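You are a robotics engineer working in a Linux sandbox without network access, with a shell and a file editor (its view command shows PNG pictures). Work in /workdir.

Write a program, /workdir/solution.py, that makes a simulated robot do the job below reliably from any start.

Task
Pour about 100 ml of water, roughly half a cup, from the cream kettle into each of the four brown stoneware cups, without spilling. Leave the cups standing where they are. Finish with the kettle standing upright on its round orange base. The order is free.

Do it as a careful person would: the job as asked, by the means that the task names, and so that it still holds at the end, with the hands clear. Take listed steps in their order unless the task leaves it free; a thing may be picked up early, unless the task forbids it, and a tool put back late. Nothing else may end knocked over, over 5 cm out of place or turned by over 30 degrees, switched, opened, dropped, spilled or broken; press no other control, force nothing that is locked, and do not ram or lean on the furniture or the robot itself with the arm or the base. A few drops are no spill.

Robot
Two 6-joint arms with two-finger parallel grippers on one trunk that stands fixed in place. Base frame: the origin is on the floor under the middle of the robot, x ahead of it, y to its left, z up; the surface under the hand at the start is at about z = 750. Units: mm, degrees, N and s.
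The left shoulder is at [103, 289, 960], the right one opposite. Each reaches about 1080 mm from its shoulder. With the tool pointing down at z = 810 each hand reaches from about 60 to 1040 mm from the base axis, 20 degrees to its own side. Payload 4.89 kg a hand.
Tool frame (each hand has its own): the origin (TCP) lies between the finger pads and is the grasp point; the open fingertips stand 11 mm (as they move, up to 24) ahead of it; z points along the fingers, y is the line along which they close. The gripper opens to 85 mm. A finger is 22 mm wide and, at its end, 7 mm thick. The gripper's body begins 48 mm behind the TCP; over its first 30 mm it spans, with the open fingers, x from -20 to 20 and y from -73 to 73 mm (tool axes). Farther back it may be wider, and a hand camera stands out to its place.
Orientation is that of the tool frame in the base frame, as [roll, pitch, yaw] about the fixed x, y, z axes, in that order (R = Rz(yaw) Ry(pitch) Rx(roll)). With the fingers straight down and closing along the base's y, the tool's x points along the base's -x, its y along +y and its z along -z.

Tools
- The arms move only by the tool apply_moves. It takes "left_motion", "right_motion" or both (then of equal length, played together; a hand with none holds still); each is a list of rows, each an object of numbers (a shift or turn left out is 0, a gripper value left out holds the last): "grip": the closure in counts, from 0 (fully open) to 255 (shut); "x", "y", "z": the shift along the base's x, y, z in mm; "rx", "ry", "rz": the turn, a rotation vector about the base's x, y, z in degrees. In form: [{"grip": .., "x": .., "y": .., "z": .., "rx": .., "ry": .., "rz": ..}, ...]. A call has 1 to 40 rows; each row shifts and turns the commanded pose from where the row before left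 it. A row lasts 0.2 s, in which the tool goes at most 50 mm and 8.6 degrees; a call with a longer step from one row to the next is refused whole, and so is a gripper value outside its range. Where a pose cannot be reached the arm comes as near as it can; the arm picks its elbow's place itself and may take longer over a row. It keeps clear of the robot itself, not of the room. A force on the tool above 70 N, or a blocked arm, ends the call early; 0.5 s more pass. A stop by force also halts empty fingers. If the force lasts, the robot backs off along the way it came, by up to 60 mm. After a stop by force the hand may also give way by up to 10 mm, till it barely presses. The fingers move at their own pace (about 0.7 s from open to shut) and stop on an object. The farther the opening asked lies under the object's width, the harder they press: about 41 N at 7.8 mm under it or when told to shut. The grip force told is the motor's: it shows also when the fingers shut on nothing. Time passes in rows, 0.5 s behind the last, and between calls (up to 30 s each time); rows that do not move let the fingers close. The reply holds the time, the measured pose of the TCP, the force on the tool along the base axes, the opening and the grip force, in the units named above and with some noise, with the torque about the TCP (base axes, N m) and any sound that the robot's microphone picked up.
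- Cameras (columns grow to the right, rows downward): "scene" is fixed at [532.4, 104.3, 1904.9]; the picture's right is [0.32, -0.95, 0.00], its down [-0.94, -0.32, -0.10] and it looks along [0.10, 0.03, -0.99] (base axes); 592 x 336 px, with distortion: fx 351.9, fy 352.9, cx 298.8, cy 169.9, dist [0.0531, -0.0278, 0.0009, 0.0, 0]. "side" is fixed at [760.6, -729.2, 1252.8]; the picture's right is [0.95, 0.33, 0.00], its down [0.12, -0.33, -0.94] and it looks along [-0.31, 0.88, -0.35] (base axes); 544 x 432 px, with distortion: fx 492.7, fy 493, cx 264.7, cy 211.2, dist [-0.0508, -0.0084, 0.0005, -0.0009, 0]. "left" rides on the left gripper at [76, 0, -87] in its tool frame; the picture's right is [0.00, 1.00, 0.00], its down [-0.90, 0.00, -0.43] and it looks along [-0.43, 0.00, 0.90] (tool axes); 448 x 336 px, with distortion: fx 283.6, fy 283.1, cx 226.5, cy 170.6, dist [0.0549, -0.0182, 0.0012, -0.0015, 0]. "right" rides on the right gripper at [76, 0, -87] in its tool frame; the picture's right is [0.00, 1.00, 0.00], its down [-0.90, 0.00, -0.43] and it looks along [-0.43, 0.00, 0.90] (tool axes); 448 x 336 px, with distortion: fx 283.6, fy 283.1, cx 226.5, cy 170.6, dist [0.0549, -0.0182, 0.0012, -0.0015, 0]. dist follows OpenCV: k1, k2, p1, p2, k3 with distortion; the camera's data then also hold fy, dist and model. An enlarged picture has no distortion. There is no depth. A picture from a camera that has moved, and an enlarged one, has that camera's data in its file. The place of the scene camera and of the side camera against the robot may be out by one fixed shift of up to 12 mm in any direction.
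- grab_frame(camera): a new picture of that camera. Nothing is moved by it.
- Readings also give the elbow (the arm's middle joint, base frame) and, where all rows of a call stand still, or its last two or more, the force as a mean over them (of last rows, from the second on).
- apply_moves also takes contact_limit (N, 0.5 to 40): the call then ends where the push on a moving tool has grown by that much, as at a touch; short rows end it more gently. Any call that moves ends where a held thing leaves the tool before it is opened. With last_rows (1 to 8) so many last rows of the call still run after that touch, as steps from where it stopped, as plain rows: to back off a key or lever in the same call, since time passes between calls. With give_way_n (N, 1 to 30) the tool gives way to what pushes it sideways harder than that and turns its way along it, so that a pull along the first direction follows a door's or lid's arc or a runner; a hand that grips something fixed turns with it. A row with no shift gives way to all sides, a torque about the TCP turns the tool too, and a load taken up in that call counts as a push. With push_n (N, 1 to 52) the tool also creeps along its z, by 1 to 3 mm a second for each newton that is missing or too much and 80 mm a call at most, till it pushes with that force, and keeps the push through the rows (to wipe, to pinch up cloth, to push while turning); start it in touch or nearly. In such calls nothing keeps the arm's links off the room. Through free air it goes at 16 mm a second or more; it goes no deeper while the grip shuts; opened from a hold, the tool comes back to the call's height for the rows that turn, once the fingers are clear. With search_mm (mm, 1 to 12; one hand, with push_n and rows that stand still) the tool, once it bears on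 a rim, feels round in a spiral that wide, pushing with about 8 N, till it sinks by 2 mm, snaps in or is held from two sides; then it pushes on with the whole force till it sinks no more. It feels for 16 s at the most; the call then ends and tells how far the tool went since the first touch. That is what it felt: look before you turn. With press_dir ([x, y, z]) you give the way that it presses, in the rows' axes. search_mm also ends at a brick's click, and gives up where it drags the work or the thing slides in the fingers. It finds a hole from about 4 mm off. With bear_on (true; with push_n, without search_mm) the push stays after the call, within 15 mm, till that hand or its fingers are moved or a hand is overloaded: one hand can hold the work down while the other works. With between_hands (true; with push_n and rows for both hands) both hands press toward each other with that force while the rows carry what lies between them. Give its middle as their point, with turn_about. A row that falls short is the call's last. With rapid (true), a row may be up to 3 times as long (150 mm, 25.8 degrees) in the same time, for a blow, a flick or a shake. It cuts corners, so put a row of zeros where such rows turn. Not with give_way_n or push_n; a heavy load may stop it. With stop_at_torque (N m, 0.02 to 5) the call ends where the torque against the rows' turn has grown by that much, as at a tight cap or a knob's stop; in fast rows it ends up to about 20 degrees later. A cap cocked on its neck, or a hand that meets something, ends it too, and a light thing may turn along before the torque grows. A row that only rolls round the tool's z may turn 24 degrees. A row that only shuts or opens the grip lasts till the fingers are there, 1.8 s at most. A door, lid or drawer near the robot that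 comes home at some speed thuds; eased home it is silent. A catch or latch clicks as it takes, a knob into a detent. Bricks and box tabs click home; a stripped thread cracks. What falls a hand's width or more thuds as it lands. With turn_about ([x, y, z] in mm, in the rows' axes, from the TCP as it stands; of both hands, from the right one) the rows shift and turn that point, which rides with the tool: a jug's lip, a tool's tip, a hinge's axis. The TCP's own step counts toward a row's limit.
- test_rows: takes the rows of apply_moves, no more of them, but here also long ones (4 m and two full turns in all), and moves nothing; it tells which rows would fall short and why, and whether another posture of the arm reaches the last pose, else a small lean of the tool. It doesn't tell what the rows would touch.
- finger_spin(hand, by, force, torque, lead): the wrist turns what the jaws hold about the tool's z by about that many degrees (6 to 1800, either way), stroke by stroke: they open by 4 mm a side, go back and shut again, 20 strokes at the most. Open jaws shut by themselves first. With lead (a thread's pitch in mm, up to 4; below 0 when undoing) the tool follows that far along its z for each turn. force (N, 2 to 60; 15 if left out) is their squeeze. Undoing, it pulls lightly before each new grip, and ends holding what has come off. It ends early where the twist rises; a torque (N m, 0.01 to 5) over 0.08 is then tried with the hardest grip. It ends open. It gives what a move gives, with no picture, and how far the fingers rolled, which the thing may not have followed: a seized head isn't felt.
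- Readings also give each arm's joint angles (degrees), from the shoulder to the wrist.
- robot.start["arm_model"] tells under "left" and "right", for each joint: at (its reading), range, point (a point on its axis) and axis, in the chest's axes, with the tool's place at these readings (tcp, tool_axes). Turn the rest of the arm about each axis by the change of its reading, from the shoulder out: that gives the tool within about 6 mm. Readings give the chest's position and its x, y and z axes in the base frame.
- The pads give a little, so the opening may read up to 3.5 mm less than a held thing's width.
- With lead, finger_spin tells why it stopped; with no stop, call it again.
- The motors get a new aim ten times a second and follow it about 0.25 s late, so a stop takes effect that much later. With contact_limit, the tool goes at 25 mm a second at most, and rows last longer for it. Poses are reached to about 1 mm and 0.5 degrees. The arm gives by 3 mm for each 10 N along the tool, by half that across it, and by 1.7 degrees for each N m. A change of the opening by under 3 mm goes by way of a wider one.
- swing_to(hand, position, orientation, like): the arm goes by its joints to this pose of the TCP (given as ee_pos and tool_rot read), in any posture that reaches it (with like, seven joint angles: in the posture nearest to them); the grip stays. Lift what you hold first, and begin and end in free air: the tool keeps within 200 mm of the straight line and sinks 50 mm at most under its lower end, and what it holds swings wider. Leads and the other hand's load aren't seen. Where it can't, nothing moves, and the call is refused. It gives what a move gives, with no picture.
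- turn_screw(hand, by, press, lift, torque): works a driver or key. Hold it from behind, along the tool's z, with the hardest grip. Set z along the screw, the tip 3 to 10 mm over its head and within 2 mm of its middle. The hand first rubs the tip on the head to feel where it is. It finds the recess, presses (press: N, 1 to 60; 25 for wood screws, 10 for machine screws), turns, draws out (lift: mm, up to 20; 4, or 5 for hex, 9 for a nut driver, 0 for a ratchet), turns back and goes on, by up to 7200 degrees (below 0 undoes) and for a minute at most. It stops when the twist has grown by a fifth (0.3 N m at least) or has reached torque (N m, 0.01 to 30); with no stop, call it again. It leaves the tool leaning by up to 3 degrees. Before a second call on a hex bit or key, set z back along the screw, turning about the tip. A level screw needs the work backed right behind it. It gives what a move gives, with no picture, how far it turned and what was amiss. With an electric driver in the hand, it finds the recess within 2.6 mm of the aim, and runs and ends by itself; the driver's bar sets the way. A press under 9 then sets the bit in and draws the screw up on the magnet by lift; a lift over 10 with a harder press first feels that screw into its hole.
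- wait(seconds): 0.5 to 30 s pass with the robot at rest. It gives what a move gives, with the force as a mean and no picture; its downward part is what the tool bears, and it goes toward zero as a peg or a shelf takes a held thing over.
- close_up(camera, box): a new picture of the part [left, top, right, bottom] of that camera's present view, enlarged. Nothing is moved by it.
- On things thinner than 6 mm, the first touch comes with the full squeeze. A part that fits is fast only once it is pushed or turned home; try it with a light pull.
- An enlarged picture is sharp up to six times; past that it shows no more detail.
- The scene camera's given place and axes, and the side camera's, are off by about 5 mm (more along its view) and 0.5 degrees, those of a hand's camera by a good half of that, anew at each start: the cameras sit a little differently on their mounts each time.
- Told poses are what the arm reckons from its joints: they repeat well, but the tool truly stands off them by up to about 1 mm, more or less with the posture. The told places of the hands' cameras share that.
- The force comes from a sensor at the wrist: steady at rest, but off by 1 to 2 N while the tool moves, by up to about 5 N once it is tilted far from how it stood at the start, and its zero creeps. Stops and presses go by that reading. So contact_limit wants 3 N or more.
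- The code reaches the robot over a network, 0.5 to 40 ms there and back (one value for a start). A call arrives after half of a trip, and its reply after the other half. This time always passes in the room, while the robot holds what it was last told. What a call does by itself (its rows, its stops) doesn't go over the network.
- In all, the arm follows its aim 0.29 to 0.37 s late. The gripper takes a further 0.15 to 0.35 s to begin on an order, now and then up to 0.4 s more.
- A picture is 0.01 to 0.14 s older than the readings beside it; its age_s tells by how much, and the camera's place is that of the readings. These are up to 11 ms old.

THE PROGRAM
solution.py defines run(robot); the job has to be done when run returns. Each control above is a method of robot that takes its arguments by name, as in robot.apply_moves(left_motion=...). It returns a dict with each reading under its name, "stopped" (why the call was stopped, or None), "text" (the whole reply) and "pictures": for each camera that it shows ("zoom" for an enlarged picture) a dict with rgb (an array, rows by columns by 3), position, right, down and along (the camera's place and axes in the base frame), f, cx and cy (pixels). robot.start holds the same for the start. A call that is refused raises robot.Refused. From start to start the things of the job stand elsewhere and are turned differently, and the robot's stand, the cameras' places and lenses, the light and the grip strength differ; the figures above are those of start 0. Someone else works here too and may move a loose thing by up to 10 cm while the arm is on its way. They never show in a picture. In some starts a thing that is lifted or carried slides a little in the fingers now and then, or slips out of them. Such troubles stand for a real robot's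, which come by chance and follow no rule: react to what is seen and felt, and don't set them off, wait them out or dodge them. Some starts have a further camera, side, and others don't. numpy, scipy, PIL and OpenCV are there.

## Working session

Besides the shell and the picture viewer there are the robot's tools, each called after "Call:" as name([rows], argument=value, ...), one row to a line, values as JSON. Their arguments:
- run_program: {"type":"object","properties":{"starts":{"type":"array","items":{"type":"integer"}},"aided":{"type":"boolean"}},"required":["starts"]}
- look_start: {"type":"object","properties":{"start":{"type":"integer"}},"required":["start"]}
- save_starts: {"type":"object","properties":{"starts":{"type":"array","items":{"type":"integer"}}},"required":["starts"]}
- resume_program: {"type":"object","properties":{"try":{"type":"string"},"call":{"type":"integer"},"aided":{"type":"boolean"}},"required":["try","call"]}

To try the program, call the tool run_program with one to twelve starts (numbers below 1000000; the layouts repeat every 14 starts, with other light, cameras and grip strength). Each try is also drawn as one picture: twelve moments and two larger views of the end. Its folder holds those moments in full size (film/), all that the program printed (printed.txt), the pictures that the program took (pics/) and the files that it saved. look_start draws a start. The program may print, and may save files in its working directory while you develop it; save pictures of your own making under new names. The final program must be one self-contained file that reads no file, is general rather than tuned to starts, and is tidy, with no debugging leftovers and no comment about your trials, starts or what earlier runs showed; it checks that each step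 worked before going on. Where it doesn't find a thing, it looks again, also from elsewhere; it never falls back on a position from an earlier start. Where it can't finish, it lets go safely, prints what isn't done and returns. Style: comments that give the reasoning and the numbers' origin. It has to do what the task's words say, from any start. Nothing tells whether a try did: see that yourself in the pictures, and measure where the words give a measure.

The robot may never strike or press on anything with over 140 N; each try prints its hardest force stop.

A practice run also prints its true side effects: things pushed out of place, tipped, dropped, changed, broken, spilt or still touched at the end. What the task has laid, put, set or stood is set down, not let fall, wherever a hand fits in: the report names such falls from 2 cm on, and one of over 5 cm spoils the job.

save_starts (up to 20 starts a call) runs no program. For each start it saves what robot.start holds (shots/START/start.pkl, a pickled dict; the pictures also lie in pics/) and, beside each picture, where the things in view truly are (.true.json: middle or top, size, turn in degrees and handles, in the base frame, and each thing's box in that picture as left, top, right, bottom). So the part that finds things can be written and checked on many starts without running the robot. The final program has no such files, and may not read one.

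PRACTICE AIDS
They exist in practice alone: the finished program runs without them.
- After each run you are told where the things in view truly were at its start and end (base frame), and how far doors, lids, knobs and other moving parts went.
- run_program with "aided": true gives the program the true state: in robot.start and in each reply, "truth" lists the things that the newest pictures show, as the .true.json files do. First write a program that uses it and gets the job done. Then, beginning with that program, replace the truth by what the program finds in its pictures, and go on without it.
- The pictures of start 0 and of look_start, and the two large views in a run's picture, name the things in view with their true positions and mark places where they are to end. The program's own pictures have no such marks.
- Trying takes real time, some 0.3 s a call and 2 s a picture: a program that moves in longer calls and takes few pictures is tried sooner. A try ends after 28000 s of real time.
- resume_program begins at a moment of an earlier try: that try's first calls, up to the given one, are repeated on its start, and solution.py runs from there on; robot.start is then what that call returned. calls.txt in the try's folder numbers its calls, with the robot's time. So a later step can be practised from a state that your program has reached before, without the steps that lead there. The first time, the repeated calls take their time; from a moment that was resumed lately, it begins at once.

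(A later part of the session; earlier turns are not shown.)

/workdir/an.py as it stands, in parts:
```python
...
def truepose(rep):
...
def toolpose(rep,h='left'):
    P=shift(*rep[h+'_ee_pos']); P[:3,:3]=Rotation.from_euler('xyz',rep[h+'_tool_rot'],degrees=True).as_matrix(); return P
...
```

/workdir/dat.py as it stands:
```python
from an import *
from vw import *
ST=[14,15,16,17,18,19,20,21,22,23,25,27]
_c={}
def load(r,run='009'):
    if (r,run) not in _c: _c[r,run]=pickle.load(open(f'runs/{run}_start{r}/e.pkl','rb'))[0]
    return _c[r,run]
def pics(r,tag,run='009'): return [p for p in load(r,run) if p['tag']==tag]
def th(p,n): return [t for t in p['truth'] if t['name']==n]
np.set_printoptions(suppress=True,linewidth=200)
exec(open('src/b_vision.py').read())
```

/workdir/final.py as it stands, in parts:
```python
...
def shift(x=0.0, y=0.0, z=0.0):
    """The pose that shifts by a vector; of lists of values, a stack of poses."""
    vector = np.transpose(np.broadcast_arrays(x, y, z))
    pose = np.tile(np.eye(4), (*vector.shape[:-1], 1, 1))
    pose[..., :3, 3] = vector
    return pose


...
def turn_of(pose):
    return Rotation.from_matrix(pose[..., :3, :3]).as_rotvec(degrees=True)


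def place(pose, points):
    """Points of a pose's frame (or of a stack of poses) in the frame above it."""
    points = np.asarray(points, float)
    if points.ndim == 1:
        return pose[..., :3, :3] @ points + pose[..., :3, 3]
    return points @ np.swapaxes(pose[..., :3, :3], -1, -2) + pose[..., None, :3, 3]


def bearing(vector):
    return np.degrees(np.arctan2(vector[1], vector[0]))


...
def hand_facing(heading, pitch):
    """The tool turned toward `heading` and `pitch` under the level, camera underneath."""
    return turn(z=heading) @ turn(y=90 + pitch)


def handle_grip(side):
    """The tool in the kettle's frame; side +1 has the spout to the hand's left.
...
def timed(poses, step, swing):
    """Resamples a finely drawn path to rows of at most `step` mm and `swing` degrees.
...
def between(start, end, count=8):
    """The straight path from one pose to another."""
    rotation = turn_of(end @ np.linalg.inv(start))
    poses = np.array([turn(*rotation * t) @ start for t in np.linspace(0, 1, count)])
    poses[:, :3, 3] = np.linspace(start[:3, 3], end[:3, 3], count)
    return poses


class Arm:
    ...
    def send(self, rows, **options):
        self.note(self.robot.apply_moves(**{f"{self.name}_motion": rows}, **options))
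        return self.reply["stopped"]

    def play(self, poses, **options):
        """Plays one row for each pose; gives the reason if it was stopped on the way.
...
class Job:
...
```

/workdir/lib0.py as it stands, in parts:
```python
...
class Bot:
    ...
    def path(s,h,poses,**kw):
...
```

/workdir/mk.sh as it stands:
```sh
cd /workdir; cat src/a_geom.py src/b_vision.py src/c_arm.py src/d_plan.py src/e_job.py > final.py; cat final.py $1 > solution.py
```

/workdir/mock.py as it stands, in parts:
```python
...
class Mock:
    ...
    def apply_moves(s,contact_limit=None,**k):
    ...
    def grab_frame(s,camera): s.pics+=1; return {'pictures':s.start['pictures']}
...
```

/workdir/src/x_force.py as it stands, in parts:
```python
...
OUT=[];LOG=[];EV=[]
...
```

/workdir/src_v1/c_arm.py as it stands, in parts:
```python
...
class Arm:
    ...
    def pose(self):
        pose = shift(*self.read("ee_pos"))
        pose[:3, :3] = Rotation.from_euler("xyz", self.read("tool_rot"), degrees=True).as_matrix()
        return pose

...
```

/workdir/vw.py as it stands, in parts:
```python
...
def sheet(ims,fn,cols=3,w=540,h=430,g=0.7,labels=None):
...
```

```bash
cd /workdir && cat src/b_vision.py
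```

```text
# ---------------------------------------------------------------- seeing

class View:
    """A picture that can be asked what it shows at points of the room."""

    def __init__(self, picture, offset):
        self.picture = picture
        self.eye = picture["position"] + offset     # offset: the mount's error, once known
        self.axes = np.array([picture[axis] for axis in ("right", "down", "along")])
        self.size = np.array(picture["rgb"].shape[1::-1])
        # In logarithms a contrast is the same in light and shade, and under any cast.
        self.light = np.log(cv2.GaussianBlur(picture["rgb"].astype(np.float32), (0, 0), 0.8) + 6)

    def pixels(self, points):
        lens = self.picture
        x, y, depth = np.moveaxis((points - self.eye) @ self.axes.T, -1, 0)
        x, y = x / np.maximum(depth, 1), y / np.maximum(depth, 1)
        if "dist" in lens:
            k1, k2, p1, p2, k3 = lens["dist"]
            r2 = np.minimum(x * x + y * y, 2)       # farther out the polynomial folds back
            gain = 1 + r2 * (k1 + r2 * (k2 + r2 * k3))
            x, y = (x * gain + 2 * p1 * x * y + p2 * (r2 + 2 * x * x),
                    y * gain + 2 * p2 * x * y + p1 * (r2 + 2 * y * y))
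        return np.stack([lens["cx"] + x * lens["f"],
                         lens["cy"] + y * lens.get("fy", lens["f"])], -1).astype(np.float32)

    def at(self, points):
        """Log red, green and blue at a table of points; NaN outside the picture."""
        return cv2.remap(self.light, self.pixels(points), None, cv2.INTER_LINEAR,
                         borderValue=(np.nan,) * 3)

    def across(self, poses, outline, *offsets):
        """The same along an outline at each of some poses, moved outward by each offset."""
        return [self.at(place(poses, outline[:, 0] + offset * outline[:, 1])) for offset in offsets]

    def changes(self, poses, outline, step):
        """How much the picture changes across an outline of strokes, and how much along it."""
        spots, *ways = outline.swapaxes(0, 1)
        return [length(self.at(place(poses, spots + step * way))
                       - self.at(place(poses, spots - step * way))) for way in ways]


def stitch(frame, tiles, scale):
    """One picture from enlarged tiles; they all share the frame's viewpoint."""
    def matrix(lens):
        return (np.array([[lens["f"], 0, lens["cx"]], [0, lens["f"], lens["cy"]], [0, 0, 1]])
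                @ [lens["right"], lens["down"], lens["along"]])

    whole = {key: frame[key] for key in ("position", "right", "down", "along")}
    whole.update({key: frame[key] * scale for key in ("f", "cx", "cy")})
    height, width = np.multiply(frame["rgb"].shape[:2], scale)
    whole["rgb"] = np.zeros((height, width, 3), np.uint8)
    for tile in tiles:
        cv2.warpPerspective(tile["rgb"], matrix(whole) @ np.linalg.inv(matrix(tile)), (width, height),
                            whole["rgb"], borderMode=cv2.BORDER_TRANSPARENT)
    return whole


def ring(radius, z, count=40):
    """An outline is a list of points, each with its outward direction."""
    return np.stack([circle(radius, z, count), circle(1, 0, count)], 1)


def stroke(start, end, outward, count=8):
    """A straight outline; its points also have the direction in which it runs."""
    along = np.subtract(end, start) / length(np.subtract(end, start))
    return np.stack(np.broadcast_arrays(np.linspace(start, end, count), outward, along), 1)


def mirrored(*outlines):
    half = np.vstack(outlines)
    return np.vstack([half, half * (1, -1, 1)])


def vote(contrast, clear):
    """The share of an outline that shows a contrast; no single glare can outvote the rest."""
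    return np.nan_to_num(np.tanh(contrast / clear)).mean(-1)


SEAM, NECK, RIM = ring(SEAM_R, LID_Z), ring(NECK_R, LID_Z - 2), ring(RIM_R, CUP_H - 1)
SPOUT_AND_HANDLE = mirrored(stroke((53, 12.5, 146), (68, 8, 146), (0.3, 0.95, 0)),
                            stroke((70, 1, 146), (70, 6, 146), (1, 0, 0), 4),
                            stroke((-56, 11, 142), (-88, 10, 139), (0, 1, 0), 10))
# The handle's end of the kettle, as the hand's camera sees it from the side y > 0.
HANDLE_SIDE = np.vstack([
    stroke((-100.5, 2, 129.5), (-95, 4, 137.5), (0.8, 0, -0.6)),    # upper bend
    stroke((-101.8, 0, 46), (-102.1, 0, 80), (1, 0, 0)),            # bar, outside
    stroke((-86.4, 0, 49), (-86.7, 0, 80), (1, 0, 0)),              # bar, inside
    stroke((-99, 3, 35.4), (-91.7, 5, 28.4), (0.7, 0, 0.7)),        # lower bend
    stroke((-81, -6, 40.3), (-65, -6, 40.3), (0, 0, 1)),            # the loop's floor
    stroke((-82, 6, 25.3), (-62, 6, 25.3), (0, 0, 1)),              # its underside
    stroke((-90, 6, 9.7), (-66, 6, 9.7), (0, 0, 1), 6),             # switch, underside
    stroke((-94.7, 0, 8), (-94.7, 0, 16), (1, 0, 0), 4),            # switch, end
    stroke((-60, 0, 101), (-55.5, 0, 109), (0.87, 0, -0.5)),        # shoulder
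    stroke((-62, 0, 48), (-62.2, 0, 92), (1, 0, 0), 10),            # belly
    stroke((-59.4, 14, 25.8), (-53, 30, 25.4), (0, 0, 1.4))])       # the band round the foot
BASE_EDGE, BASE_HUB = ring(BASE_R - 2, BASE_H - 3), ring(20, BASE_H)
DESK_CORNER = np.vstack([stroke((0, -120, 0), (0, -850, 0), (1, 0, 0), 24),
                         stroke((-120, 0, 0), (-600, 0, 0), (0, 1, 0), 24)])
OPEN_FINGERS = mirrored(stroke((-7, 42.1, 9.4), (8, 42.1, 9.4), (0, -1, 0)),
                        stroke((-9.1, 42.1, 6), (-9.1, 42.1, -22), (-0.4, -0.9, 0)),
                        stroke((6.6, 56.3, 0), (6.6, 56.3, -16), (0.6, 0.8, 0)),
                        stroke((9.8, 44, 9.4), (9.8, 48, 9.4), (0.8, 0, 0.6)))


def lid_score(view, poses):
    """A thin dark seam inside an edge; shadows may make either side of that the darker."""
    inner, seam, outer = (light.mean(-1) for light in view.across(poses, SEAM, -2.5, 0, 2.5))
    top, beside = view.across(poses, NECK, -2, 2)
    return 0.8 * vote(np.minimum(inner, outer) - seam, 0.04) + 0.2 * vote(length(top - beside), 0.15)


def heading_score(view, poses):
    """Edges that run with spout and handle; grain and shadows that cross them count against."""
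    across, along = np.square(view.changes(poses, SPOUT_AND_HANDLE, 1.2))
    return np.nan_to_num((across - 3 * along) / (across + 3 * along + 0.05 ** 2)).mean(-1)


def handle_score(view, poses):
    """Edges that run with the handle; what is out of view counts like a chance edge."""
    side = np.sign(place(np.linalg.inv(poses[0]), view.eye)[1])
    across, along = view.changes(poses, HANDLE_SIDE * (1, side, 1), 0.8)
    return np.nan_to_num(across / np.sqrt(across ** 2 + 8 * along ** 2 + 0.3 ** 2), nan=0.4).mean(-1)


def cup_score(view, poses):
    """A rim that is browner than the desk and lighter than the inside, but for glare there."""
    inside, rim, outside, desk = view.across(poses, RIM, -3.5, 0, 3.5, 12)
    brown = (rim - desk) @ (1, 0, -1)
    return (0.55 * vote(np.maximum((rim - inside)[..., 0], 0), 0.2)
            + 0.15 * vote((rim - outside)[..., 0], 0.25) + 0.3 * vote(brown, 0.1))


def rim_score(view, poses):
    """A cup from close by: its light rim alone, since a brown wall may stand behind it."""
    inside, rim, outside = view.across(poses, RIM, -3.5, 0, 3.5)
    return vote(np.minimum((rim - inside)[..., 0], length(rim - outside)), 0.2)


def base_score(view, poses):
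    """An orange disc (far more red than blue) with a black hub."""
    disc, desk = (light[..., 0] - light[..., 2] for light in view.across(poses, BASE_EDGE, -6, 6))
    hub, top = (light[..., 0] for light in view.across(poses, BASE_HUB, -1.5, 1.5))
    return 0.5 * vote(disc - desk, 0.4) + 0.5 * vote(top - hub, 0.8)


def corner_score(view, poses):
    """The pale desk ends at walls that are darker, most of all in blue."""
    desk, wall = (light[..., 2] for light in view.across(poses, DESK_CORNER, -2.5, 2.5))
    return vote(desk - wall, 0.5)


def fingers_score(view, poses):
    finger, behind = (light[..., 0] for light in view.across(poses, OPEN_FINGERS, -0.5, 0.5))
    return vote(behind - finger, 1.0)


def score_map(score, view, pose, reach, step):
    """A grid of level shifts of a pose, and their scores."""
    xs, ys = (np.arange(-half, half + step / 2, step) for half in np.broadcast_to(reach, 2))
    poses = np.tile(pose, (len(xs), len(ys), 1, 1))
    poses[..., 0, 3] += xs[:, None]
    poses[..., 1, 3] += ys
    return poses, np.array([score(view, row) for row in poses])


def fit(score, view, posed, *trials):
    """Tries posed() with all the trial values, then with ever finer ones round the best.

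    Gives the best pose, its score and its values.
    """
    for size in (1, 0.5, 0.25, 0):
        tried = np.array(list(itertools.product(*trials)))
        scores = score(view, posed(*tried.T))
        values = tried[scores.argmax()]
        trials = values[:, None] + size * np.array([0, -1, 1, -2, 2])
    return posed(*values), scores.max(), values


def settle(score, view, pose, yaws=(0,)):
    """The best level shift and turn near a pose, and its score."""
    return fit(score, view, lambda x, y, yaw: shift(x, y) @ pose @ turn(z=yaw), [0], [0], yaws)[:2]


def seek(score, view, pose, reach, step=2.0):
    """The best match within reach of a pose, and its score."""
    poses, scores = score_map(score, view, pose, reach, step)
    return settle(score, view, poses[np.unravel_index(scores.argmax(), scores.shape)])


def find_kettle(view, pose, reach):
    """First the round lid, then the turn at which spout and handle fit."""
    lid, score = seek(lid_score, view, pose, reach, 1.5)
    return fit(heading_score, view, lambda yaw: lid @ turn(z=yaw), range(360))[0], score


def find_perch(view, seat):
    """The kettle's pose on its base: `seat`, unless it rides on the post and so tips by 8 degrees."""
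    perched, _, tip = fit(lid_score, view,
                          lambda x, y: seat @ shift(0.9 * x, 0.9 * y, np.hypot(x, y)) @ turn(-y, x),
                          *[np.arange(-12, 12.1, 0.5)] * 2)
    return perched if length(tip) > 4.5 else seat


def find_cups(view, pose, reach):
    """Poses and scores of the best cups; no two can stand closer than their width."""
    poses, scores = score_map(cup_score, view, pose, reach, 2.0)
    for _ in range(CUP_COUNT):
        found = poses[np.unravel_index(scores.argmax(), scores.shape)]
        scores[length(poses[..., :2, 3] - found[:2, 3]) < 1.8 * CUP_R] = -1
        yield settle(cup_score, view, found)


def mount_error(view, tool):
    """How far a hand's camera sits off its told place (tool axes), by its own open fingers."""
    _, score, seen = fit(fingers_score, view, lambda *steps: tool @ shift(*steps), *[range(-7, 8)] * 3)
    return -seen, score


def is_bare(view, spot):
    """Whether the desk round a spot shows no edge sharper than its grain."""
    x, y = np.mgrid[-96:97:4, -96:97:4]
    light = view.at(np.stack([spot[0] + x, spot[1] + y, np.full(x.shape, DESK_Z)], -1))
    edges = np.hypot(*np.gradient(light[..., 2]))
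    return edges[np.hypot(x, y) < 96].max() < 0.13


def water_line(view, cup):
    """The height at which the far wall's brown turns to the water's grey, and its score."""
    eye = place(np.linalg.inv(cup), view.eye)
    arc = np.radians(bearing(-eye) + np.linspace(-50, 50, 41))
    heights = np.arange(12, CUP_H - 6, 0.25)
    wall = np.stack(np.broadcast_arrays(INSIDE_R * np.cos(arc), INSIDE_R * np.sin(arc),
                                        heights[:, None]), -1)
    grey = view.at(place(cup, wall)) @ (-1, 0, 1)
    at_rim = wall + (eye - wall) * (CUP_H - wall[..., 2:]) / (eye[2] - wall[..., 2:])
    grey[length(at_rim[..., :2]) > INSIDE_R] = np.nan       # hidden behind the near rim
    scores = vote(grey[:-8] - grey[8:], 0.2)                # from 1 mm under to 1 mm over
    return heights[4 + scores.argmax()], scores.max()
```

```bash
cd /workdir && cat src/d_plan.py src/x_force.py src/x_spy.py; ls; ls src
```

```text
# ---------------------------------------------------------------- planning

LENS = np.array([76.0, 0.0, -87.0])     # the hand's camera in the tool's frame
AMPLE = 30.0                            # more room to spare than this is no better
TIGHT = -14.0                           # within the cameras' error: worth a try by touch
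BACK_OFF = shift(z=-55)                 # along the tool, till the fingers are out of the loop


def aiming(tool, target, down, aside, height):
    """The tool moved so that its camera, at `height`, has the target in that direction."""
    way = np.radians(bearing(tool[:, 2]) + aside)
    reach = (height - target[2]) / np.tan(np.radians(down))
    lens = target[0] - reach * np.cos(way), target[1] - reach * np.sin(way), height
    return shift(*(lens - place(tool, LENS))) @ tool


def best(arm, options):
    """Of (margin, first tool pose, result), the results that can be played, best first.

    Room to spare counts most; then how far the hand has to go and its wrist to turn.
    """
    roll = arm.posture(arm.pose[None])[0][0, 5]

    def merit(option):
        margin, pose, _ = option
        return (min(margin, AMPLE) - 0.08 * abs(arm.posture(pose[None])[0][0, 5] - roll)
                - 0.01 * apart(pose, arm.pose))

    return [option[2] for option in sorted(options, key=merit, reverse=True) if option[0] > 0]


def lookouts(arm, kettle, side):
    """Poses from which the empty hand's camera looks down on the kettle's lid."""
    heading, options = bearing((kettle @ handle_grip(side))[:, 2]), []
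    lid = place(kettle, (-15, 0, LID_Z))
    for swing, (pitch, down) in itertools.product(range(-120, 121, 30), ((75, 58), (60, 45))):
        pose = aiming(hand_facing(heading + swing, pitch), lid, down, 0, lid[2] + 175)
        # Steep views from the side of the grip are liked best.
        options.append((min(arm.margin([pose]), down / 2 - abs(swing) / 8), pose, pose))
    return best(arm, options)


def views(arm, target):
    """Poses from which the loaded hand's camera sees a point, past the kettle's handle."""
    options = []
    for yaw, rise in itertools.product(range(0, 360, 15), (0, 45)):
        pose = aiming(turn(z=yaw) @ handle_grip(arm.side), target, 36, -19 * arm.side, CARRY_Z + 105 + rise)
        options.append((min(arm.margin([pose], arm.load), AMPLE - 0.1 * rise), pose, pose))
    return best(arm, options)


def pouring(cup, heading, tilt):
    """The kettle's pose as it pours toward `heading`, with its lip as low as is safe."""
    short = 12.0        # a gentle stream lands about this far ahead of the lip
    sin, cos = np.sin(np.radians(tilt)), np.cos(np.radians(tilt))
    over_desk = 30 + LIP[2] * cos - (LIP[0] - BODY_R) * sin     # the foot clears flat things
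    over_cup = CUP_H + max(24, (3 + (CUP_R - short) * cos) / sin)    # the belly 12 off the rim
    return (standing(cup[:2, 3], heading) @ shift(-short, 0, max(over_desk, over_cup))
            @ turn(y=tilt) @ shift(*-LIP))


def lowering(cup, heading, tilt):
    """The kettle's way down to a cup, from where its foot is above the other cups."""
    high = pouring(cup, heading, tilt - 4)
    high[2, 3] += CARRY_Z - place(high, HULL)[:, 2].min()
    return between(high, pouring(cup, heading, tilt), 5)


def pour_options(arm, load, cup, first, last):
    """The headings for a pour between two tilts."""
    options = []
    for heading in range(0, 360, 6):
        kettle = [*lowering(cup, heading, first),
                  *(pouring(cup, heading, tilt) for tilt in np.linspace(first, last, 5))]
        poses = kettle @ np.linalg.inv(load)
        if arm.margin(poses, load, [cup]) > 0:
            # The foot is close to the desk by design, so that gap does not rank headings.
            options.append((arm.margin(poses, load, [cup, arm.room.desk, arm.room.base]), poses[0], heading))
    return options


def handling_margin(arm, kettle, load):
    """Room to spare for taking up or leaving the kettle at a pose."""
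    tool, but = kettle @ np.linalg.inv(load), [arm.room.kettle, arm.room.desk, arm.room.base]
    return min(arm.margin([tool, tool @ BACK_OFF, shift(z=70) @ tool @ BACK_OFF], but=but),
               arm.margin(between(tool, shift(z=CARRY_Z - kettle[2, 3]) @ tool, 3), load, but) + 5)


def stand_options(arm, spot, step):
    """The poses, `step` degrees apart, in which the held kettle can be stood on a spot."""
    kettles = [spot @ turn(z=yaw) for yaw in range(0, 360, step)]
    return [(handling_margin(arm, kettle, arm.load), kettle @ np.linalg.inv(arm.load), kettle)
            for kettle in kettles]


def easier_side(arm, kettle):
    """The room to spare for taking a standing kettle, and the side that has it."""
    return max((handling_margin(arm, kettle, np.linalg.inv(handle_grip(side))), side) for side in arm.sides)


def swinging(kettle, angle):
    """The hand's way as it turns a standing kettle by a pinch on the handle's upper bend.

    It leans over the kettle, away from the wall, till its camera is 25 mm above the lid.
    """
    return kettle @ turn(z=np.linspace(0, angle, 15)) @ shift(-86, 0, 132) @ hand_facing(180, 65)


def swing_margin(arm, kettle, angle):
    """Room to spare for that turn, and for either hand to take the kettle after it."""
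    return min(arm.margin(swinging(kettle, angle), but=[arm.room.kettle]),
               max(easier_side(hand, kettle @ turn(z=angle))[0] for hand in (arm, arm.other)))




import pickle, sys, traceback
OUT=[];LOG=[];EV=[]
class Spy:
    def __init__(s,r): s.r=r; s.start=r.start; s.Refused=r.Refused
    def __getattr__(s,n):
        def f(**k):
            rep=getattr(s.r,n)(**k); who=[x.name for x in traceback.extract_stack() if x.name in dir(Job) and x.name not in('look','persist')]; j=JOB[0]
            LOG.append((n,len(OUT),{a:v for a,v in rep.items() if a!='pictures'},who,j.left.load,j.left.side))
            if n in('grab_frame','close_up'):
                p=dict(list(rep['pictures'].values())[0]); p.update(tag=who[-1],cam=k['camera'],truth=rep.get('truth'),tool=(j.right if k['camera']=='right' else j.left).pose,load=j.left.load,side=j.left.side,err=j.errors[k['camera']]); OUT.append(p)
            return rep
        return f
JOB=[]
_init=Job.__init__
def _i(s,r): JOB.append(s); _init(s,r)
Job.__init__=_i
def _wrap(name):
    g=globals()[name]
    def f(*a):
        r=g(*a); EV.append((name,getattr(a[0],'__name__',''),len(OUT)-1,r)); return r
    globals()[name]=f
_wrap('fit'); _wrap('water_line')
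_run=run
def extra(j): pass
def run(robot):
    try: _run(Spy(robot)); extra(JOB[0])
    finally: pickle.dump((OUT,LOG,EV),open('e.pkl','wb'))

def _run(robot):
    j=Job(robot); j.recover(); j.survey(); kt=lambda:[(t['centre'],t['yaw'],t['tilt']) for t in j.left.reply['truth'] if t['name']=='electric kettle']
    print('before',kt()); print(j.persist(j.swing_round)); j.left.note(robot.wait(seconds=.5)); print('swung',kt(),round(bearing(-j.room.kettle[:,0])))
    print(j.persist(j.hold),j.left.side)
    j.left.sides=(-j.left.side,); print(j.persist(j.hold),j.left.side)
    sd=j.set_down; n=[0]; a=robot.start['left_ee_pos'][0]
    def bad(arm,k,*m):
        if m and not n[0]: n[0]=1; return sd(arm,k,((11*np.cos(a),11*np.sin(a)),))
        return sd(arm,k,*m)
    j.set_down=bad; print('dir',np.cos(a).round(1),np.sin(a).round(1)); print(j.persist(j.seat)); j.finish()


import pickle, sys, traceback
OUT=[];LOG=[];EV=[]
class Spy:
    def __init__(s,r): s.r=r; s.start=r.start; s.Refused=r.Refused
    def __getattr__(s,n):
        def f(**k):
            rep=getattr(s.r,n)(**k); who=[x.name for x in traceback.extract_stack() if x.name in dir(Job) and x.name not in('look','persist')]; j=JOB[0]
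            LOG.append((n,len(OUT),{a:v for a,v in rep.items() if a!='pictures'},who,j.left.load,j.left.side))
            if n in('grab_frame','close_up'):
                p=dict(list(rep['pictures'].values())[0]); p.update(tag=who[-1],cam=k['camera'],truth=rep.get('truth'),tool=(j.right if k['camera']=='right' else j.left).pose,load=j.left.load,side=j.left.side,err=j.errors[k['camera']]); OUT.append(p)
            return rep
        return f
JOB=[]
_init=Job.__init__
def _i(s,r): JOB.append(s); _init(s,r)
Job.__init__=_i
def _wrap(name):
    g=globals()[name]
    def f(*a):
        r=g(*a); EV.append((name,getattr(a[0],'__name__',''),len(OUT)-1,r)); return r
    globals()[name]=f
_wrap('fit'); _wrap('water_line')
_run=run
def extra(j): pass
def run(robot):
    try: _run(Spy(robot)); extra(JOB[0])
    finally: pickle.dump((OUT,LOG,EV),open('e.pkl','wb'))
an.py
an2.py
b1.py
b2.py
b3.py
b4.py
b5.py
b6.py
bak
dat.py
e1.py
e2.py
e3.py
e4.py
e5.py
e6.py
ed.py
final.py
h9.py
k2.py
kd.pkl
kd.py
l2.py
l3.py
l4.py
l5.py
l6.py
l7.py
l8.py
l9.py
ld.pkl
ld.py
lg.py
lg2.py
lg3.py
lg4.py
lib0.py
m2.py
mk.sh
mock.py
oor.py
p1.py
pics
pv.py
pv2.py
q1.py
q2.py
runs
sh.py
shots
solution.py
src
src_v1
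st.py
start0
t1.py
t2.py
t3.py
t4.py
t5.py
tr.py
v
v1.py
v2.py
v3.py
v4.py
v5.py
v6.py
v7.py
vw.py
a_geom.py
b_vision.py
c_arm.py
d_plan.py
e_job.py
x_aided.py
x_data.py
x_dump.py
x_force.py
x_plan.py
x_seat.py
x_spy.py
```

```bash
cd /workdir && cat lg4.py q2.py sh.py; python lg4.py 016 38 96 108 1; ls runs | tail -30; sed -n 100,110p runs/016_start38/calls.txt
```

```text
import pickle,sys,numpy as np
from dat import *
np.set_printoptions(precision=1,suppress=True,linewidth=200)
run,s=sys.argv[1:3]; a,b=map(int,sys.argv[3:5]); full=len(sys.argv)>5
OUT,LOG,EV=pickle.load(open(f'runs/{run}_start{s}/e.pkl','rb'))
for i,(n,k,rep,who,load,side) in enumerate(LOG):
    if a<=i<=b and who:
        if 'left_ee_pos' in rep:
            if full or rep['stopped']: print(i,'%.0f'%rep['time_s'],who[-1],rep['left_ee_pos'],rep['left_tool_rot'],'F',rep['left_wrist_force'],rep['left_grip_width'],rep['left_grip_force'],np.array(rep['left_joint angles']).round().astype(int),'STOP' if rep['stopped'] else '')
        elif who[-1]!='look_at_desk' or any(e[2]==k for e in EV):
            print(i,'  ',*who[-2:],'#%d'%k,*[('water %.0f %.2f'%(3.55*(e[3][0]-12),e[3][1]) if e[0]=='water_line' else f'{e[1][:-6]} {e[3][2] if e[1][0:2]=="ha" else e[3][0][:2,3]} {e[3][1]:.2f}'+(' yaw %.0f'%bearing(e[3][0][:,0]) if e[1][0]=='h' else '')) for e in EV if e[2]==k])
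import pickle,sys; from final import *
from an import truepose,toolpose
np.set_printoptions(precision=1,suppress=True,linewidth=200)
run,s,a,b=sys.argv[1:5]
OUT,LOG,EV=pickle.load(open(f'runs/{run}_start{s}/e.pkl','rb'))
for i,(n,k,rep,who,load_,side) in enumerate(LOG):
    if int(a)<=i<=int(b) and who:
        if n=='apply_moves' and side:
            K=truepose(rep)[0]; T=np.linalg.inv(toolpose(rep)@np.linalg.inv(handle_grip(side)))@K
            print(i,who[-1][:10],'%.0f'%rep['time_s'],'F',rep['left_wrist_force'][2],'w',rep['left_grip_width'],rep['left_grip_force'],'foot',K[:3,3],'tilt',np.degrees(K[2,:2]),'inhand',place(T,(-94,0,106))-(-94,0,106),turn_of(T),'STOP'*bool(rep['stopped']))
        elif who[-1]=='look_at_load': print('      est',*[e[3][2] for e in EV if e[2]==k])
from dat import *
import sys
run,s=sys.argv[1:3]; ks=list(map(int,sys.argv[3:])); O=load(s,run)
sheet([O[k]['rgb'] for k in ks],'/tmp/a.png',cols=min(4,len(ks)),w=448,h=336,g=.65,labels=ks)
96    tour look_at_desk #40 corner [993.  597.5] 0.84 cup [579.5  92.2] 0.78 cup [718.5 335.5] 0.76 cup [820.2 199. ] 0.76 cup [461.5 260.5] 0.74
97 168 take [360.4, 330.1, 1089.9] [-179.8, 0.1, 179.9] F [0.1, 0.0, 0.1] 31.1 0.1 [ -9 -30   0 119  90  90  -9] 
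98 171 look_down_on_kettle [788.5, 439.5, 1050.7] [-180.0, 29.9, -120.7] F [-0.2, 0.8, -0.9] 31.1 0.0 [ -4  26   0  80 125 114  51] 
99    take look_down_on_kettle #41 lid [808.9 512.1] 0.36 lid [808.6 512.3] 0.46 heading [808.6 512.3] 0.42 yaw 142
100 173 take [834.3, 465.3, 998.4] [-171.1, 42.7, -121.4] F [-0.3, 0.7, -0.8] 31.1 0.0 [ -5  33   0  88 157 116  41] 
101 177 take [850.6, 440.7, 931.1] [-171.0, 42.7, -121.4] F [-0.3, 1.3, -0.4] 31.1 0.1 [ -3  40   0  87 162 118  43] 
102    hold take #42 handle [ 0.5 -5. ] 0.60 yaw 142
103 181 take [881.8, 470.6, 891.1] [-171.1, 42.6, -121.9] F [-0.3, 0.3, -0.1] 31.1 0.0 [ -6  46   0  82 165 116  41] 
104 183 take [881.4, 470.7, 891.1] [-172.5, 42.7, -122.6] F [-3.0, 0.5, 1.3] 14.7 45.0 [ -5  46   0  82 164 117  41] 
105 186 take [881.8, 471.3, 995.3] [-171.3, 42.6, -121.9] F [0.5, 0.7, -0.5] 0.0 32.5 [ -6  39   0  78 153 116  41] STOP
106 187 recover [881.7, 471.3, 995.5] [-171.3, 42.6, -121.9] F [-0.1, 0.7, -0.4] 0.0 32.8 [ -6  39   0  78 153 116  41] 
107 188 withdraw [881.8, 471.3, 995.5] [-171.3, 42.6, -121.9] F [0.0, 1.0, -0.5] 31.8 0.1 [ -6  39   0  78 153 116  41] 
108 191 withdraw [855.6, 444.7, 1036.2] [-171.3, 42.6, -121.9] F [-0.3, 1.2, -0.7] 31.8 0.1 [ -3  33   0  81 149 117  42] 
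011_start30
011_start31
011_start32
011_start33
011_start34
011_start35
011_start36
011_start37
011_start38
011_start40
012_start28
012_start29
012_start31
012_start34
012_start35
012_start36
013_start28
014_start28
015_start26
015_start28
015_start29
015_start31
015_start34
015_start35
015_start36
015_start38
016_start19
016_start24
016_start28
016_start38
100 170.7 s grab_frame
101 172.7 s apply_moves
102 176.9 s apply_moves
103 176.9 s grab_frame
104 181.2 s apply_moves
105 182.6 s apply_moves
106 185.7 s apply_moves
107 186.8 s wait
108 188.2 s apply_moves
109 190.6 s apply_moves
110 192.4 s apply_moves
```

```bash
cd /workdir && python q2.py 016 38 100 107; cat runs/016_start38/printed.txt; cat > src/x_t.py <<'EOF'


import pickle
def run(robot):
    out=[]
    for i in range(14):
        r=robot.apply_moves(left_motion=[{'z':3}]*3)
        k=[t for t in r['truth'] if t['name']=='electric kettle']
        print(i,r['left_ee_pos'],r['left_wrist_force'],r['left_torque'],r['left_grip_width'],r['left_grip_force'],[(t['centre'],t['yaw'],t['tilt']) for t in k],r['stopped'])
        if i%4==0: out.append(robot.grab_frame(camera='left')['pictures']['left']['rgb'])
    pickle.dump(out,open('p.pkl','wb'))
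EOF
sh mk.sh src/x_t.py
```

```text
100 take 173 F -0.8 w 31.1 0.0 foot [811.2 517.2 774.1] tilt [-5.3  6.1] inhand [ -20.8  -47.3 -108.1] [-0.9 -1.1  1.1] 
101 take 177 F -0.4 w 31.1 0.1 foot [811.2 517.2 774.1] tilt [-5.3  6.1] inhand [ -0.7 -48.3 -37.4] [-0.9 -1.1  1.1] 
103 take 181 F -0.1 w 31.1 0.0 foot [811.2 517.2 774.1] tilt [-5.3  6.1] inhand [ 1.3 -1.  -2.3] [-1.1 -1.   1.5] 
104 take 183 F 1.3 w 14.7 45.0 foot [811.6 516.8 774.1] tilt [-5.5  6.1] inhand [ 0.4 -1.  -2.2] [-1.   0.1  1.1] 
105 take 186 F -0.5 w 0.0 32.5 foot [901.9 431.9 815.4] tilt [-49.2  28.5] inhand [ 14.1 -81.7 -75.1] [40.6 61.6 -8.4] STOP
107 withdraw 188 F -0.5 w 31.8 0.1 foot [901.9 431.9 815.4] tilt [-49.2  28.6] inhand [ 14.2 -81.8 -75.3] [40.6 61.6 -8.2] 
before [([889.0, -161.0, 824.0], 32.0, 0)]
True
swung [([870.0, -154.0, 824.0], 101.0, 0)] 102
True -1
True 1
dir 0.7 -0.7
Trouble: the kettle is not standing where it was
Trouble: the kettle is not standing where it was
Trouble: stopped in row 13 (left hand): the held thing left the tool; the commanded pose is now the measured one
Trouble: not found: kettle
False
```

Call:
resume_program(try="016_start38", call=105, aided=true)

```text
start 38: the program ran to its end; ended at 200 s after 18 calls; force stops 0; side effects: none; picture: runs/017_start38/film.png
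truly, at the start (base frame, mm): electric kettle middle [889.0, -161.0, 824.0], turned 32.0 degrees; stoneware cup middle [825.0, 197.0, 785.0], turned 93.0 degrees; stoneware cup middle [724.0, 334.0, 785.0], turned -8.0 degrees; stoneware cup middle [584.0, 92.0, 785.0], turned -120.0 degrees; stoneware cup middle [467.0, 260.0, 785.0], turned -127.0 degrees; kettle base top [812.0, 505.0, 766.0], turned -90.0 degrees; kettle lid middle [875.0, -169.0, 896.0], turned to 0.0 degrees (shut 0.0, open 80.0); mobile phone middle [563.0, 429.0, 755.0], turned -84.0 degrees; kettle lid button middle [937.0, -131.0, 898.0], slid to -0.0 (shut 0.0, open 3.0); earbud case lid middle [682.0, 496.0, 770.0], turned to -0.0 degrees (shut 0.0, open 100.0); earbud case middle [682.0, 496.0, 757.0], turned -66.0 degrees; lipstick middle [725.0, 503.0, 755.0], turned -74.0 degrees; cleaning cloth middle [645.0, -411.0, 755.0], its own corners [[497.0, -362.0, 751.0], [633.0, -545.0, 751.0], [775.0, -464.0, 775.0], [644.0, -292.0, 773.0]], 66% lying open
truly, at the end (base frame, mm): electric kettle middle [884.0, 527.0, 840.0], turned -36.0 degrees; stoneware cup middle [825.0, 197.0, 785.0], turned 93.0 degrees; stoneware cup middle [724.0, 334.0, 785.0], turned -8.0 degrees; stoneware cup middle [584.0, 92.0, 785.0], turned -120.0 degrees; stoneware cup middle [467.0, 260.0, 785.0], turned -127.0 degrees; kettle base top [811.0, 504.0, 767.0], turned -88.0 degrees; kettle lid middle [886.0, 546.0, 912.0], turned to 0.0 degrees (shut 0.0, open 80.0); kettle lid button middle [945.0, 504.0, 906.0], slid to -0.0 (shut 0.0, open 3.0); bottle cap middle [974.0, 532.0, 925.0], turned -53.0 degrees; water bottle middle [962.0, 528.0, 841.0], turned -53.0 degrees; kettle switch middle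 [922.0, 482.0, 777.0], turned to -0.0 degrees (shut 0.0, open 14.0); kettle plug middle [935.0, 465.0, 762.0], turned -120.0 degrees; kettle base middle [811.0, 504.0, 766.0], turned -88.0 degrees; lipstick middle [724.0, 502.0, 755.0], turned -72.0 degrees; kettle cord middle [743.0, 563.0, 754.0]; earbud case lid middle [682.0, 496.0, 770.0], turned to -0.0 degrees (shut 0.0, open 100.0)
truly, parts that move: kettle lid turns from 0 (shut) to 80 (open) degrees: 0 at the start, 0 to 0 on the way, 0 at the end; kettle lid button slides from 0 (shut) to 3 (open) mm: -0 at the start, -0 to -0 on the way, -0 at the end; earbud case lid turns from 0 (shut) to 100 (open) degrees: -0 at the start, -0 to -0 on the way, -0 at the end; desk light switch rocker turns from -7 (shut) to 7 (open) degrees: 7 at the start, 7 to 7 on the way, 7 at the end; kettle switch turns from 0 (shut) to 14 (open) degrees: -0 at the start, -0 to -0 on the way, -0 at the end
0 [882.3, 471.8, 896.1] [-1.2, 1.3, -10.9] [-0.35, -0.61, -0.05] 14.3 44.4 [([826.0, 518.0, 850.0], -37.0, 10)] None
1 [882.8, 471.1, 908.8] [0.2, 0.8, -14.4] [-0.66, -0.95, -0.06] 14.7 45.2 [([826.0, 518.0, 864.0], -37.0, 9)] None
2 [883.3, 470.6, 917.4] [-0.1, 0.4, -14.0] [-0.66, -0.97, -0.04] 14.7 44.4 [([827.0, 518.0, 873.0], -37.0, 9)] None
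3 [883.2, 470.5, 926.1] [0.5, 0.8, -13.4] [-0.75, -0.86, -0.04] 14.7 44.5 [([826.0, 517.0, 881.0], -37.0, 9)] None
4 [882.6, 471.3, 935.0] [-0.2, 0.5, -14.8] [-0.61, -1.02, -0.08] 14.7 44.7 [([826.0, 518.0, 890.0], -37.0, 9)] None
5 [882.4, 471.1, 944.1] [0.3, 1.3, -14.4] [-0.7, -0.95, -0.11] 14.7 45.0 [([826.0, 518.0, 899.0], -37.0, 9)] None
6 [882.3, 471.1, 954.0] [0.0, 1.0, -0.7] [-0.02, -0.06, -0.07] 0.0 32.5 [([884.0, 527.0, 840.0], -36.0, 15)] None
7 [882.3, 471.0, 953.9] [-0.5, 0.7, -0.8] [0.02, -0.14, -0.1] 0.0 32.4 [([884.0, 527.0, 840.0], -36.0, 15)] stopped in row 1 (left hand): the held thing left the tool; the commanded pose is now the measured one
8 [882.2, 470.8, 963.4] [0.0, 0.9, -0.8] [0.0, -0.07, -0.07] 0.0 32.8 [([884.0, 527.0, 840.0], -36.0, 15)] None
9 [882.2, 470.9, 971.9] [0.0, 1.3, -0.6] [-0.06, -0.04, -0.11] 0.0 32.7 [([884.0, 527.0, 840.0], -36.0, 15)] None
10 [882.3, 470.9, 981.1] [-0.5, 0.7, -0.7] [0.03, -0.13, -0.1] 0.0 32.3 [([884.0, 527.0, 840.0], -36.0, 15)] None
11 [882.3, 470.7, 990.0] [-0.1, 0.8, -0.9] [0.02, -0.1, -0.09] 0.0 31.8 [([884.0, 527.0, 840.0], -36.0, 15)] None
12 [882.1, 470.9, 999.5] [-0.1, 0.8, -1.6] [0.06, -0.12, -0.08] 0.0 32.6 [([884.0, 527.0, 840.0], -36.0, 15)] None
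13 [882.1, 471.2, 1007.4] [0.0, 0.4, -0.9] [0.08, -0.09, -0.06] 0.0 32.7 [([884.0, 527.0, 840.0], -36.0, 15)] None
```

```bash
cd /workdir && ls runs/017_start38 runs/017_start38/pics runs/017_start38/film && python -c "
import pickle; from dat import *
o=pickle.load(open('runs/017_start38/p.pkl','rb')); sheet(o,'/tmp/a.png',cols=4,w=448,h=336,g=.65,labels=list(range(len(o))))"
```

```text
runs/017_start38:
calls.txt
film
film.png
p.pkl
pics
printed.txt
solution.py

runs/017_start38/film:
00_0s.png
01_12s.png
02_35s.png
03_50s.png
04_62s.png
05_81s.png
06_100s.png
07_118s.png
08_139s.png
09_155s.png
10_187s.png
11_200s.png

runs/017_start38/pics:
130_left.json
130_left.png
136_left.json
136_left.png
141_left.json
141_left.png
147_left.json
147_left.png
```

View /tmp/a.png

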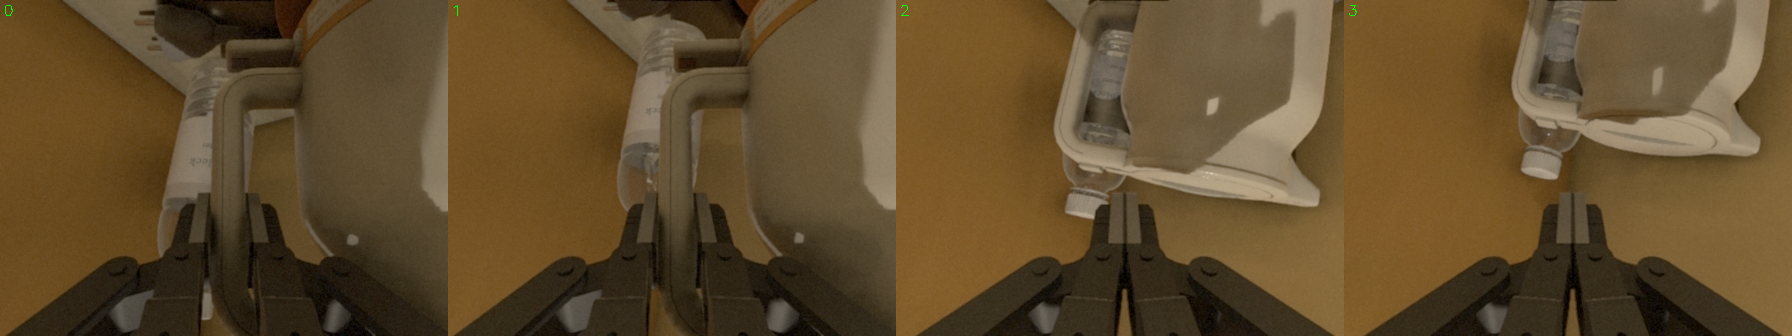

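```bash
cd /workdir && cat > sl.py <<'EOF'
import pickle,sys,glob,os; from final import *
from an import truepose,toolpose
np.set_printoptions(precision=0,suppress=True,linewidth=200)
for run in sys.argv[1:]:
  for d in sorted(glob.glob(f'runs/{run}_start*')):
    if not os.path.exists(d+'/e.pkl'): continue
    try: OUT,LOG,EV=pickle.load(open(d+'/e.pkl','rb'))
    except Exception as e: print(d,e); continue
    s='';prev=None
    for i,(n,k,rep,who,load_,side) in enumerate(LOG):
        if n!='apply_moves' or 'truth' not in rep: continue
        if load_ is None or rep['left_wrist_force'][2]>-4 :
            if load_ is None: prev=None
            continue
        try: K=truepose(rep)[0]
        except Exception: continue
        T=np.linalg.inv(toolpose(rep)@np.linalg.inv(handle_grip(side)))@K
        v=np.array([-(place(T,(-94,0,106)))[1]*side,turn_of(T)[0]*side])
        if prev is None: s+=' | G%.0fs(%.0fN)'%(rep['time_s'],rep['left_grip_force']); prev=np.zeros(2)
        if abs(v-prev).max()>3: s+=' %s@%.0f%s'%(who[-1][:6],rep['time_s'],v)
        prev=v
    print(d[5:],s)
EOF
python sl.py 009 010 012 013 015 016 2>&1 | cut -c1-260
```

```text
runs/009_start14 not enough values to unpack (expected 3, got 2)
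runs/009_start15 not enough values to unpack (expected 3, got 2)
runs/009_start16 not enough values to unpack (expected 3, got 2)
runs/009_start17 not enough values to unpack (expected 3, got 2)
runs/009_start18 not enough values to unpack (expected 3, got 2)
runs/009_start19 not enough values to unpack (expected 3, got 2)
runs/009_start20 not enough values to unpack (expected 3, got 2)
runs/009_start21 not enough values to unpack (expected 3, got 2)
runs/009_start22 not enough values to unpack (expected 3, got 2)
runs/009_start23 not enough values to unpack (expected 3, got 2)
runs/009_start25 not enough values to unpack (expected 3, got 2)
runs/009_start27 not enough values to unpack (expected 3, got 2)
010_start14  | G36s(43N) pour@44[6. 4.] | G127s(43N) take@127[3. 3.] look_p@130[9. 9.] set_do@133[12. 12.] | G167s(43N) look_p@232[4. 4.] | G294s(43N) take@294[9. 8.] | G330s(43N) take@330[ 4. -0.]
010_start17  | G35s(32N) | G285s(32N) take@285[7. 6.]
010_start20  | G98s(44N)
010_start22  | G35s(20N) take@35[3. 6.] look_p@66[2. 8.] set_do@90[ 2. 11.] | G126s(20N) take@126[1. 5.] | G259s(20N)
010_start24  | G33s(37N)
010_start26  | G175s(34N) look_p@207[6. 6.] look_p@251[10. 11.] rest@289[13. 13.] set_do@303[13. 11.] | G329s(35N) pour@356[7. 6.] set_do@380[11. 12.] | G414s(35N) | G539s(35N)
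012_start28  | G33s(24N) take@33[-2.  6.] | G152s(24N) take@152[0. 3.]
012_start29  | G33s(21N) take@33[1. 5.] look_p@65[2. 8.] set_do@80[ 2. 10.] | G114s(21N) take@114[1. 4.] pour@139[5. 9.] set_do@143[ 4. 12.] | G177s(21N) take@177[2. 3.] pour@218[ 8. 10.] set_do@229[12. 16.] | G263s(21N) take@263[2. 4.] look_p@293[5. 7.] set_d
012_start31  | G32s(24N) take@32[5. 4.] | G153s(24N)
012_start34  | G33s(42N) look_p@52[5. 2.] pour@102[10.  8.] | G143s(42N) look_p@172[4. 4.] pour@189[7. 7.]
012_start35  | G32s(28N) pour@40[6. 7.] pour@56[ 9. 11.] set_do@73[10.  6.] | G96s(28N) pour@180[7. 9.] set_do@187[10. 13.] | G220s(28N) look_p@225[5. 3.] look_p@228[14. 10.] pour@231[15. 15.] | G299s(28N) take@299[ 5. -1.]
012_start36  | G33s(27N) take@33[5. 6.] set_do@78[11. 17.] | G112s(26N) | G235s(27N) pour@262[3. 7.] set_do@275[ 8. 10.]
015_start26  | G78s(34N) take@78[-3.  1.] look_p@232[-0.  9.] set_do@236[ 1. 13.]
015_start28  | G34s(24N) take@34[-2.  7.]
015_start29  | G34s(21N) take@34[0. 5.] look_p@38[ 3. 11.] | G163s(21N) take@163[6. 9.] | G213s(22N) take@213[-1.  3.] look_p@280[ 5. 11.]
015_start31  | G33s(24N) take@33[2. 4.]
015_start34  | G34s(42N) look_p@121[7. 8.] look_p@124[13. 13.] pour@128[16. 15.] | G174s(41N) pour@195[3. 4.] look_p@203[7. 9.] | G240s(42N) pour@255[2. 5.] | G323s(42N) take@323[8. 9.] | G367s(42N) look_p@371[5. 5.]
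015_start35  | G33s(28N) take@33[2. 7.] pour@40[ 7. 11.] touch_@61[ 8. 16.] | G91s(27N) pour@227[ 8. 13.] | G270s(28N) take@270[4. 6.] set_do@277[ 9. 12.] rest@290[11. 16.] | G328s(28N)
015_start36  | G35s(27N) take@35[3. 3.] look_p@149[ 7. 11.] | G186s(27N) take@186[-1. 18.]
015_start38  | G34s(44N) pour@62[2. 5.] pour@68[5. 8.] pour@122[13. 15.] | G164s(45N) take@164[1. 3.] | G296s(45N)
016_start19  | G111s(37N) | G153s(37N) | G213s(37N)
016_start24  | G65s(37N) | G108s(37N) take@108[ 4. -0.] | G171s(37N) take@171[4. 1.]
016_start28  | G63s(23N) take@63[2. 4.] | G106s(24N) take@106[1. 5.]
016_start38  | G67s(44N) | G110s(44N)
```

```bash
cd /workdir && cat > src/x_t.py <<'EOF'


import pickle
def run(robot):
    j=Job(robot); a=j.left
    def say(i):
        r=a.reply; k=[t for t in r['truth'] if t['name']=='electric kettle']
        print(i,r['time_s'],r['left_ee_pos'],r['left_tool_rot'],r['left_wrist_force'],r['left_grip_width'],r['left_grip_force'],[(t['centre'],t['yaw'],t['tilt']) for t in k],r['stopped'])
    a.play(timed(between(a.pose,shift(z=20)@a.pose),5,5)); say('up')
    goal=shift(*a.pose[:3,3])@hand_facing(bearing(a.pose[:,1])-90,40)
    a.play(timed(between(a.pose,goal),5,3)); say('level')
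    for i in range(10):
        a.send([{'z':3}]*3); say(i)
EOF
sh mk.sh src/x_t.py
```

```text
(no output)
```

Call:
resume_program(try="016_start38", call=105, aided=true)

```text
start 38: the program ran to its end; ended at 200 s after 12 calls; force stops 0; side effects: kettle is still touched; picture: runs/018_start38/film.png
truly, at the start (base frame, mm): electric kettle middle [889.0, -161.0, 824.0], turned 32.0 degrees; stoneware cup middle [825.0, 197.0, 785.0], turned 93.0 degrees; stoneware cup middle [724.0, 334.0, 785.0], turned -8.0 degrees; stoneware cup middle [584.0, 92.0, 785.0], turned -120.0 degrees; stoneware cup middle [467.0, 260.0, 785.0], turned -127.0 degrees; kettle base top [812.0, 505.0, 766.0], turned -90.0 degrees; kettle lid middle [875.0, -169.0, 896.0], turned to 0.0 degrees (shut 0.0, open 80.0); mobile phone middle [563.0, 429.0, 755.0], turned -84.0 degrees; kettle lid button middle [937.0, -131.0, 898.0], slid to -0.0 (shut 0.0, open 3.0); earbud case lid middle [682.0, 496.0, 770.0], turned to -0.0 degrees (shut 0.0, open 100.0); earbud case middle [682.0, 496.0, 757.0], turned -66.0 degrees; lipstick middle [725.0, 503.0, 755.0], turned -74.0 degrees; cleaning cloth middle [645.0, -411.0, 755.0], its own corners [[497.0, -362.0, 751.0], [633.0, -545.0, 751.0], [775.0, -464.0, 775.0], [644.0, -292.0, 773.0]], 66% lying open
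truly, at the end (base frame, mm): electric kettle middle [824.0, 524.0, 965.0], turned -37.0 degrees; stoneware cup middle [825.0, 197.0, 785.0], turned 93.0 degrees; stoneware cup middle [724.0, 334.0, 785.0], turned -8.0 degrees; stoneware cup middle [584.0, 92.0, 785.0], turned -120.0 degrees; stoneware cup middle [467.0, 260.0, 785.0], turned -127.0 degrees; kettle base top [812.0, 505.0, 766.0], turned -90.0 degrees; kettle switch middle [875.0, 487.0, 908.0], turned to -0.0 degrees (shut 0.0, open 14.0); kettle lid middle [810.0, 533.0, 1038.0], turned to 0.0 degrees (shut 0.0, open 80.0); bottle cap middle [950.0, 523.0, 924.0], turned -52.0 degrees; water bottle middle [950.0, 523.0, 839.0], turned -52.0 degrees; kettle plug middle [934.0, 466.0, 761.0], turned -120.0 degrees; kettle base middle [812.0, 505.0, 764.0], turned -90.0 degrees; kettle cord middle [744.0, 565.0, 753.0]; earbud case lid middle [682.0, 496.0, 770.0], turned to -0.0 degrees (shut 0.0, open 100.0); earbud case middle [682.0, 496.0, 757.0], turned -66.0 degrees; mobile phone middle [563.0, 429.0, 755.0], turned -84.0 degrees
truly, parts that move: kettle lid turns from 0 (shut) to 80 (open) degrees: 0 at the start, 0 to 0 on the way, 0 at the end; kettle lid button slides from 0 (shut) to 3 (open) mm: -0 at the start, -0 to -0 on the way, -0 at the end; earbud case lid turns from 0 (shut) to 100 (open) degrees: -0 at the start, -0 to -0 on the way, -0 at the end; kettle switch turns from 0 (shut) to 14 (open) degrees: 0 at the start, 0 to 0 on the way, -0 at the end
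up 184.8 [882.7, 471.3, 910.3] [-170.5, 42.8, -121.5] [-0.3, 1.3, -14.1] 14.7 44.4 [([826.0, 518.0, 865.0], -37.0, 10)] None
level 186.9 [882.5, 470.9, 910.0] [179.7, 49.8, -128.2] [-0.8, 1.1, -13.8] 14.7 44.1 [([825.0, 524.0, 874.0], -37.0, 1)] None
0 188.1 [882.4, 471.0, 919.1] [179.0, 49.5, -128.7] [-0.4, 1.6, -14.0] 14.7 44.8 [([824.0, 524.0, 884.0], -37.0, 1)] None
1 189.3 [882.8, 470.9, 928.3] [179.1, 49.8, -128.7] [-0.6, 1.5, -14.5] 14.7 44.9 [([825.0, 524.0, 893.0], -37.0, 1)] None
2 190.5 [882.3, 470.5, 936.8] [179.1, 49.8, -128.7] [-0.3, 1.6, -14.4] 14.7 44.8 [([825.0, 523.0, 902.0], -37.0, 1)] None
3 191.8 [882.5, 471.2, 946.1] [179.1, 49.8, -128.7] [-0.4, 1.7, -14.6] 14.7 44.9 [([825.0, 524.0, 911.0], -37.0, 1)] None
4 193.0 [882.7, 470.4, 955.2] [179.0, 49.8, -128.7] [-1.2, 1.2, -14.7] 14.7 45.0 [([825.0, 523.0, 920.0], -37.0, 1)] None
5 195.1 [882.4, 470.2, 964.8] [179.1, 49.8, -128.7] [-0.3, 1.8, -14.8] 14.7 45.0 [([824.0, 523.0, 930.0], -37.0, 1)] None
6 196.3 [882.6, 470.8, 973.5] [179.1, 49.8, -128.7] [-0.5, 1.6, -14.3] 14.7 45.1 [([825.0, 524.0, 938.0], -37.0, 1)] None
7 197.5 [882.5, 470.9, 982.6] [179.1, 49.8, -128.7] [-0.3, 1.6, -14.2] 14.7 44.5 [([825.0, 524.0, 948.0], -37.0, 1)] None
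8 198.7 [882.4, 471.0, 991.4] [179.1, 49.8, -128.7] [-0.9, 1.3, -14.8] 14.7 44.6 [([824.0, 524.0, 956.0], -37.0, 1)] None
9 199.9 [882.1, 471.2, 1000.5] [179.1, 49.8, -128.7] [-0.3, 1.4, -14.5] 14.7 45.0 [([824.0, 524.0, 965.0], -37.0, 1)] None
```

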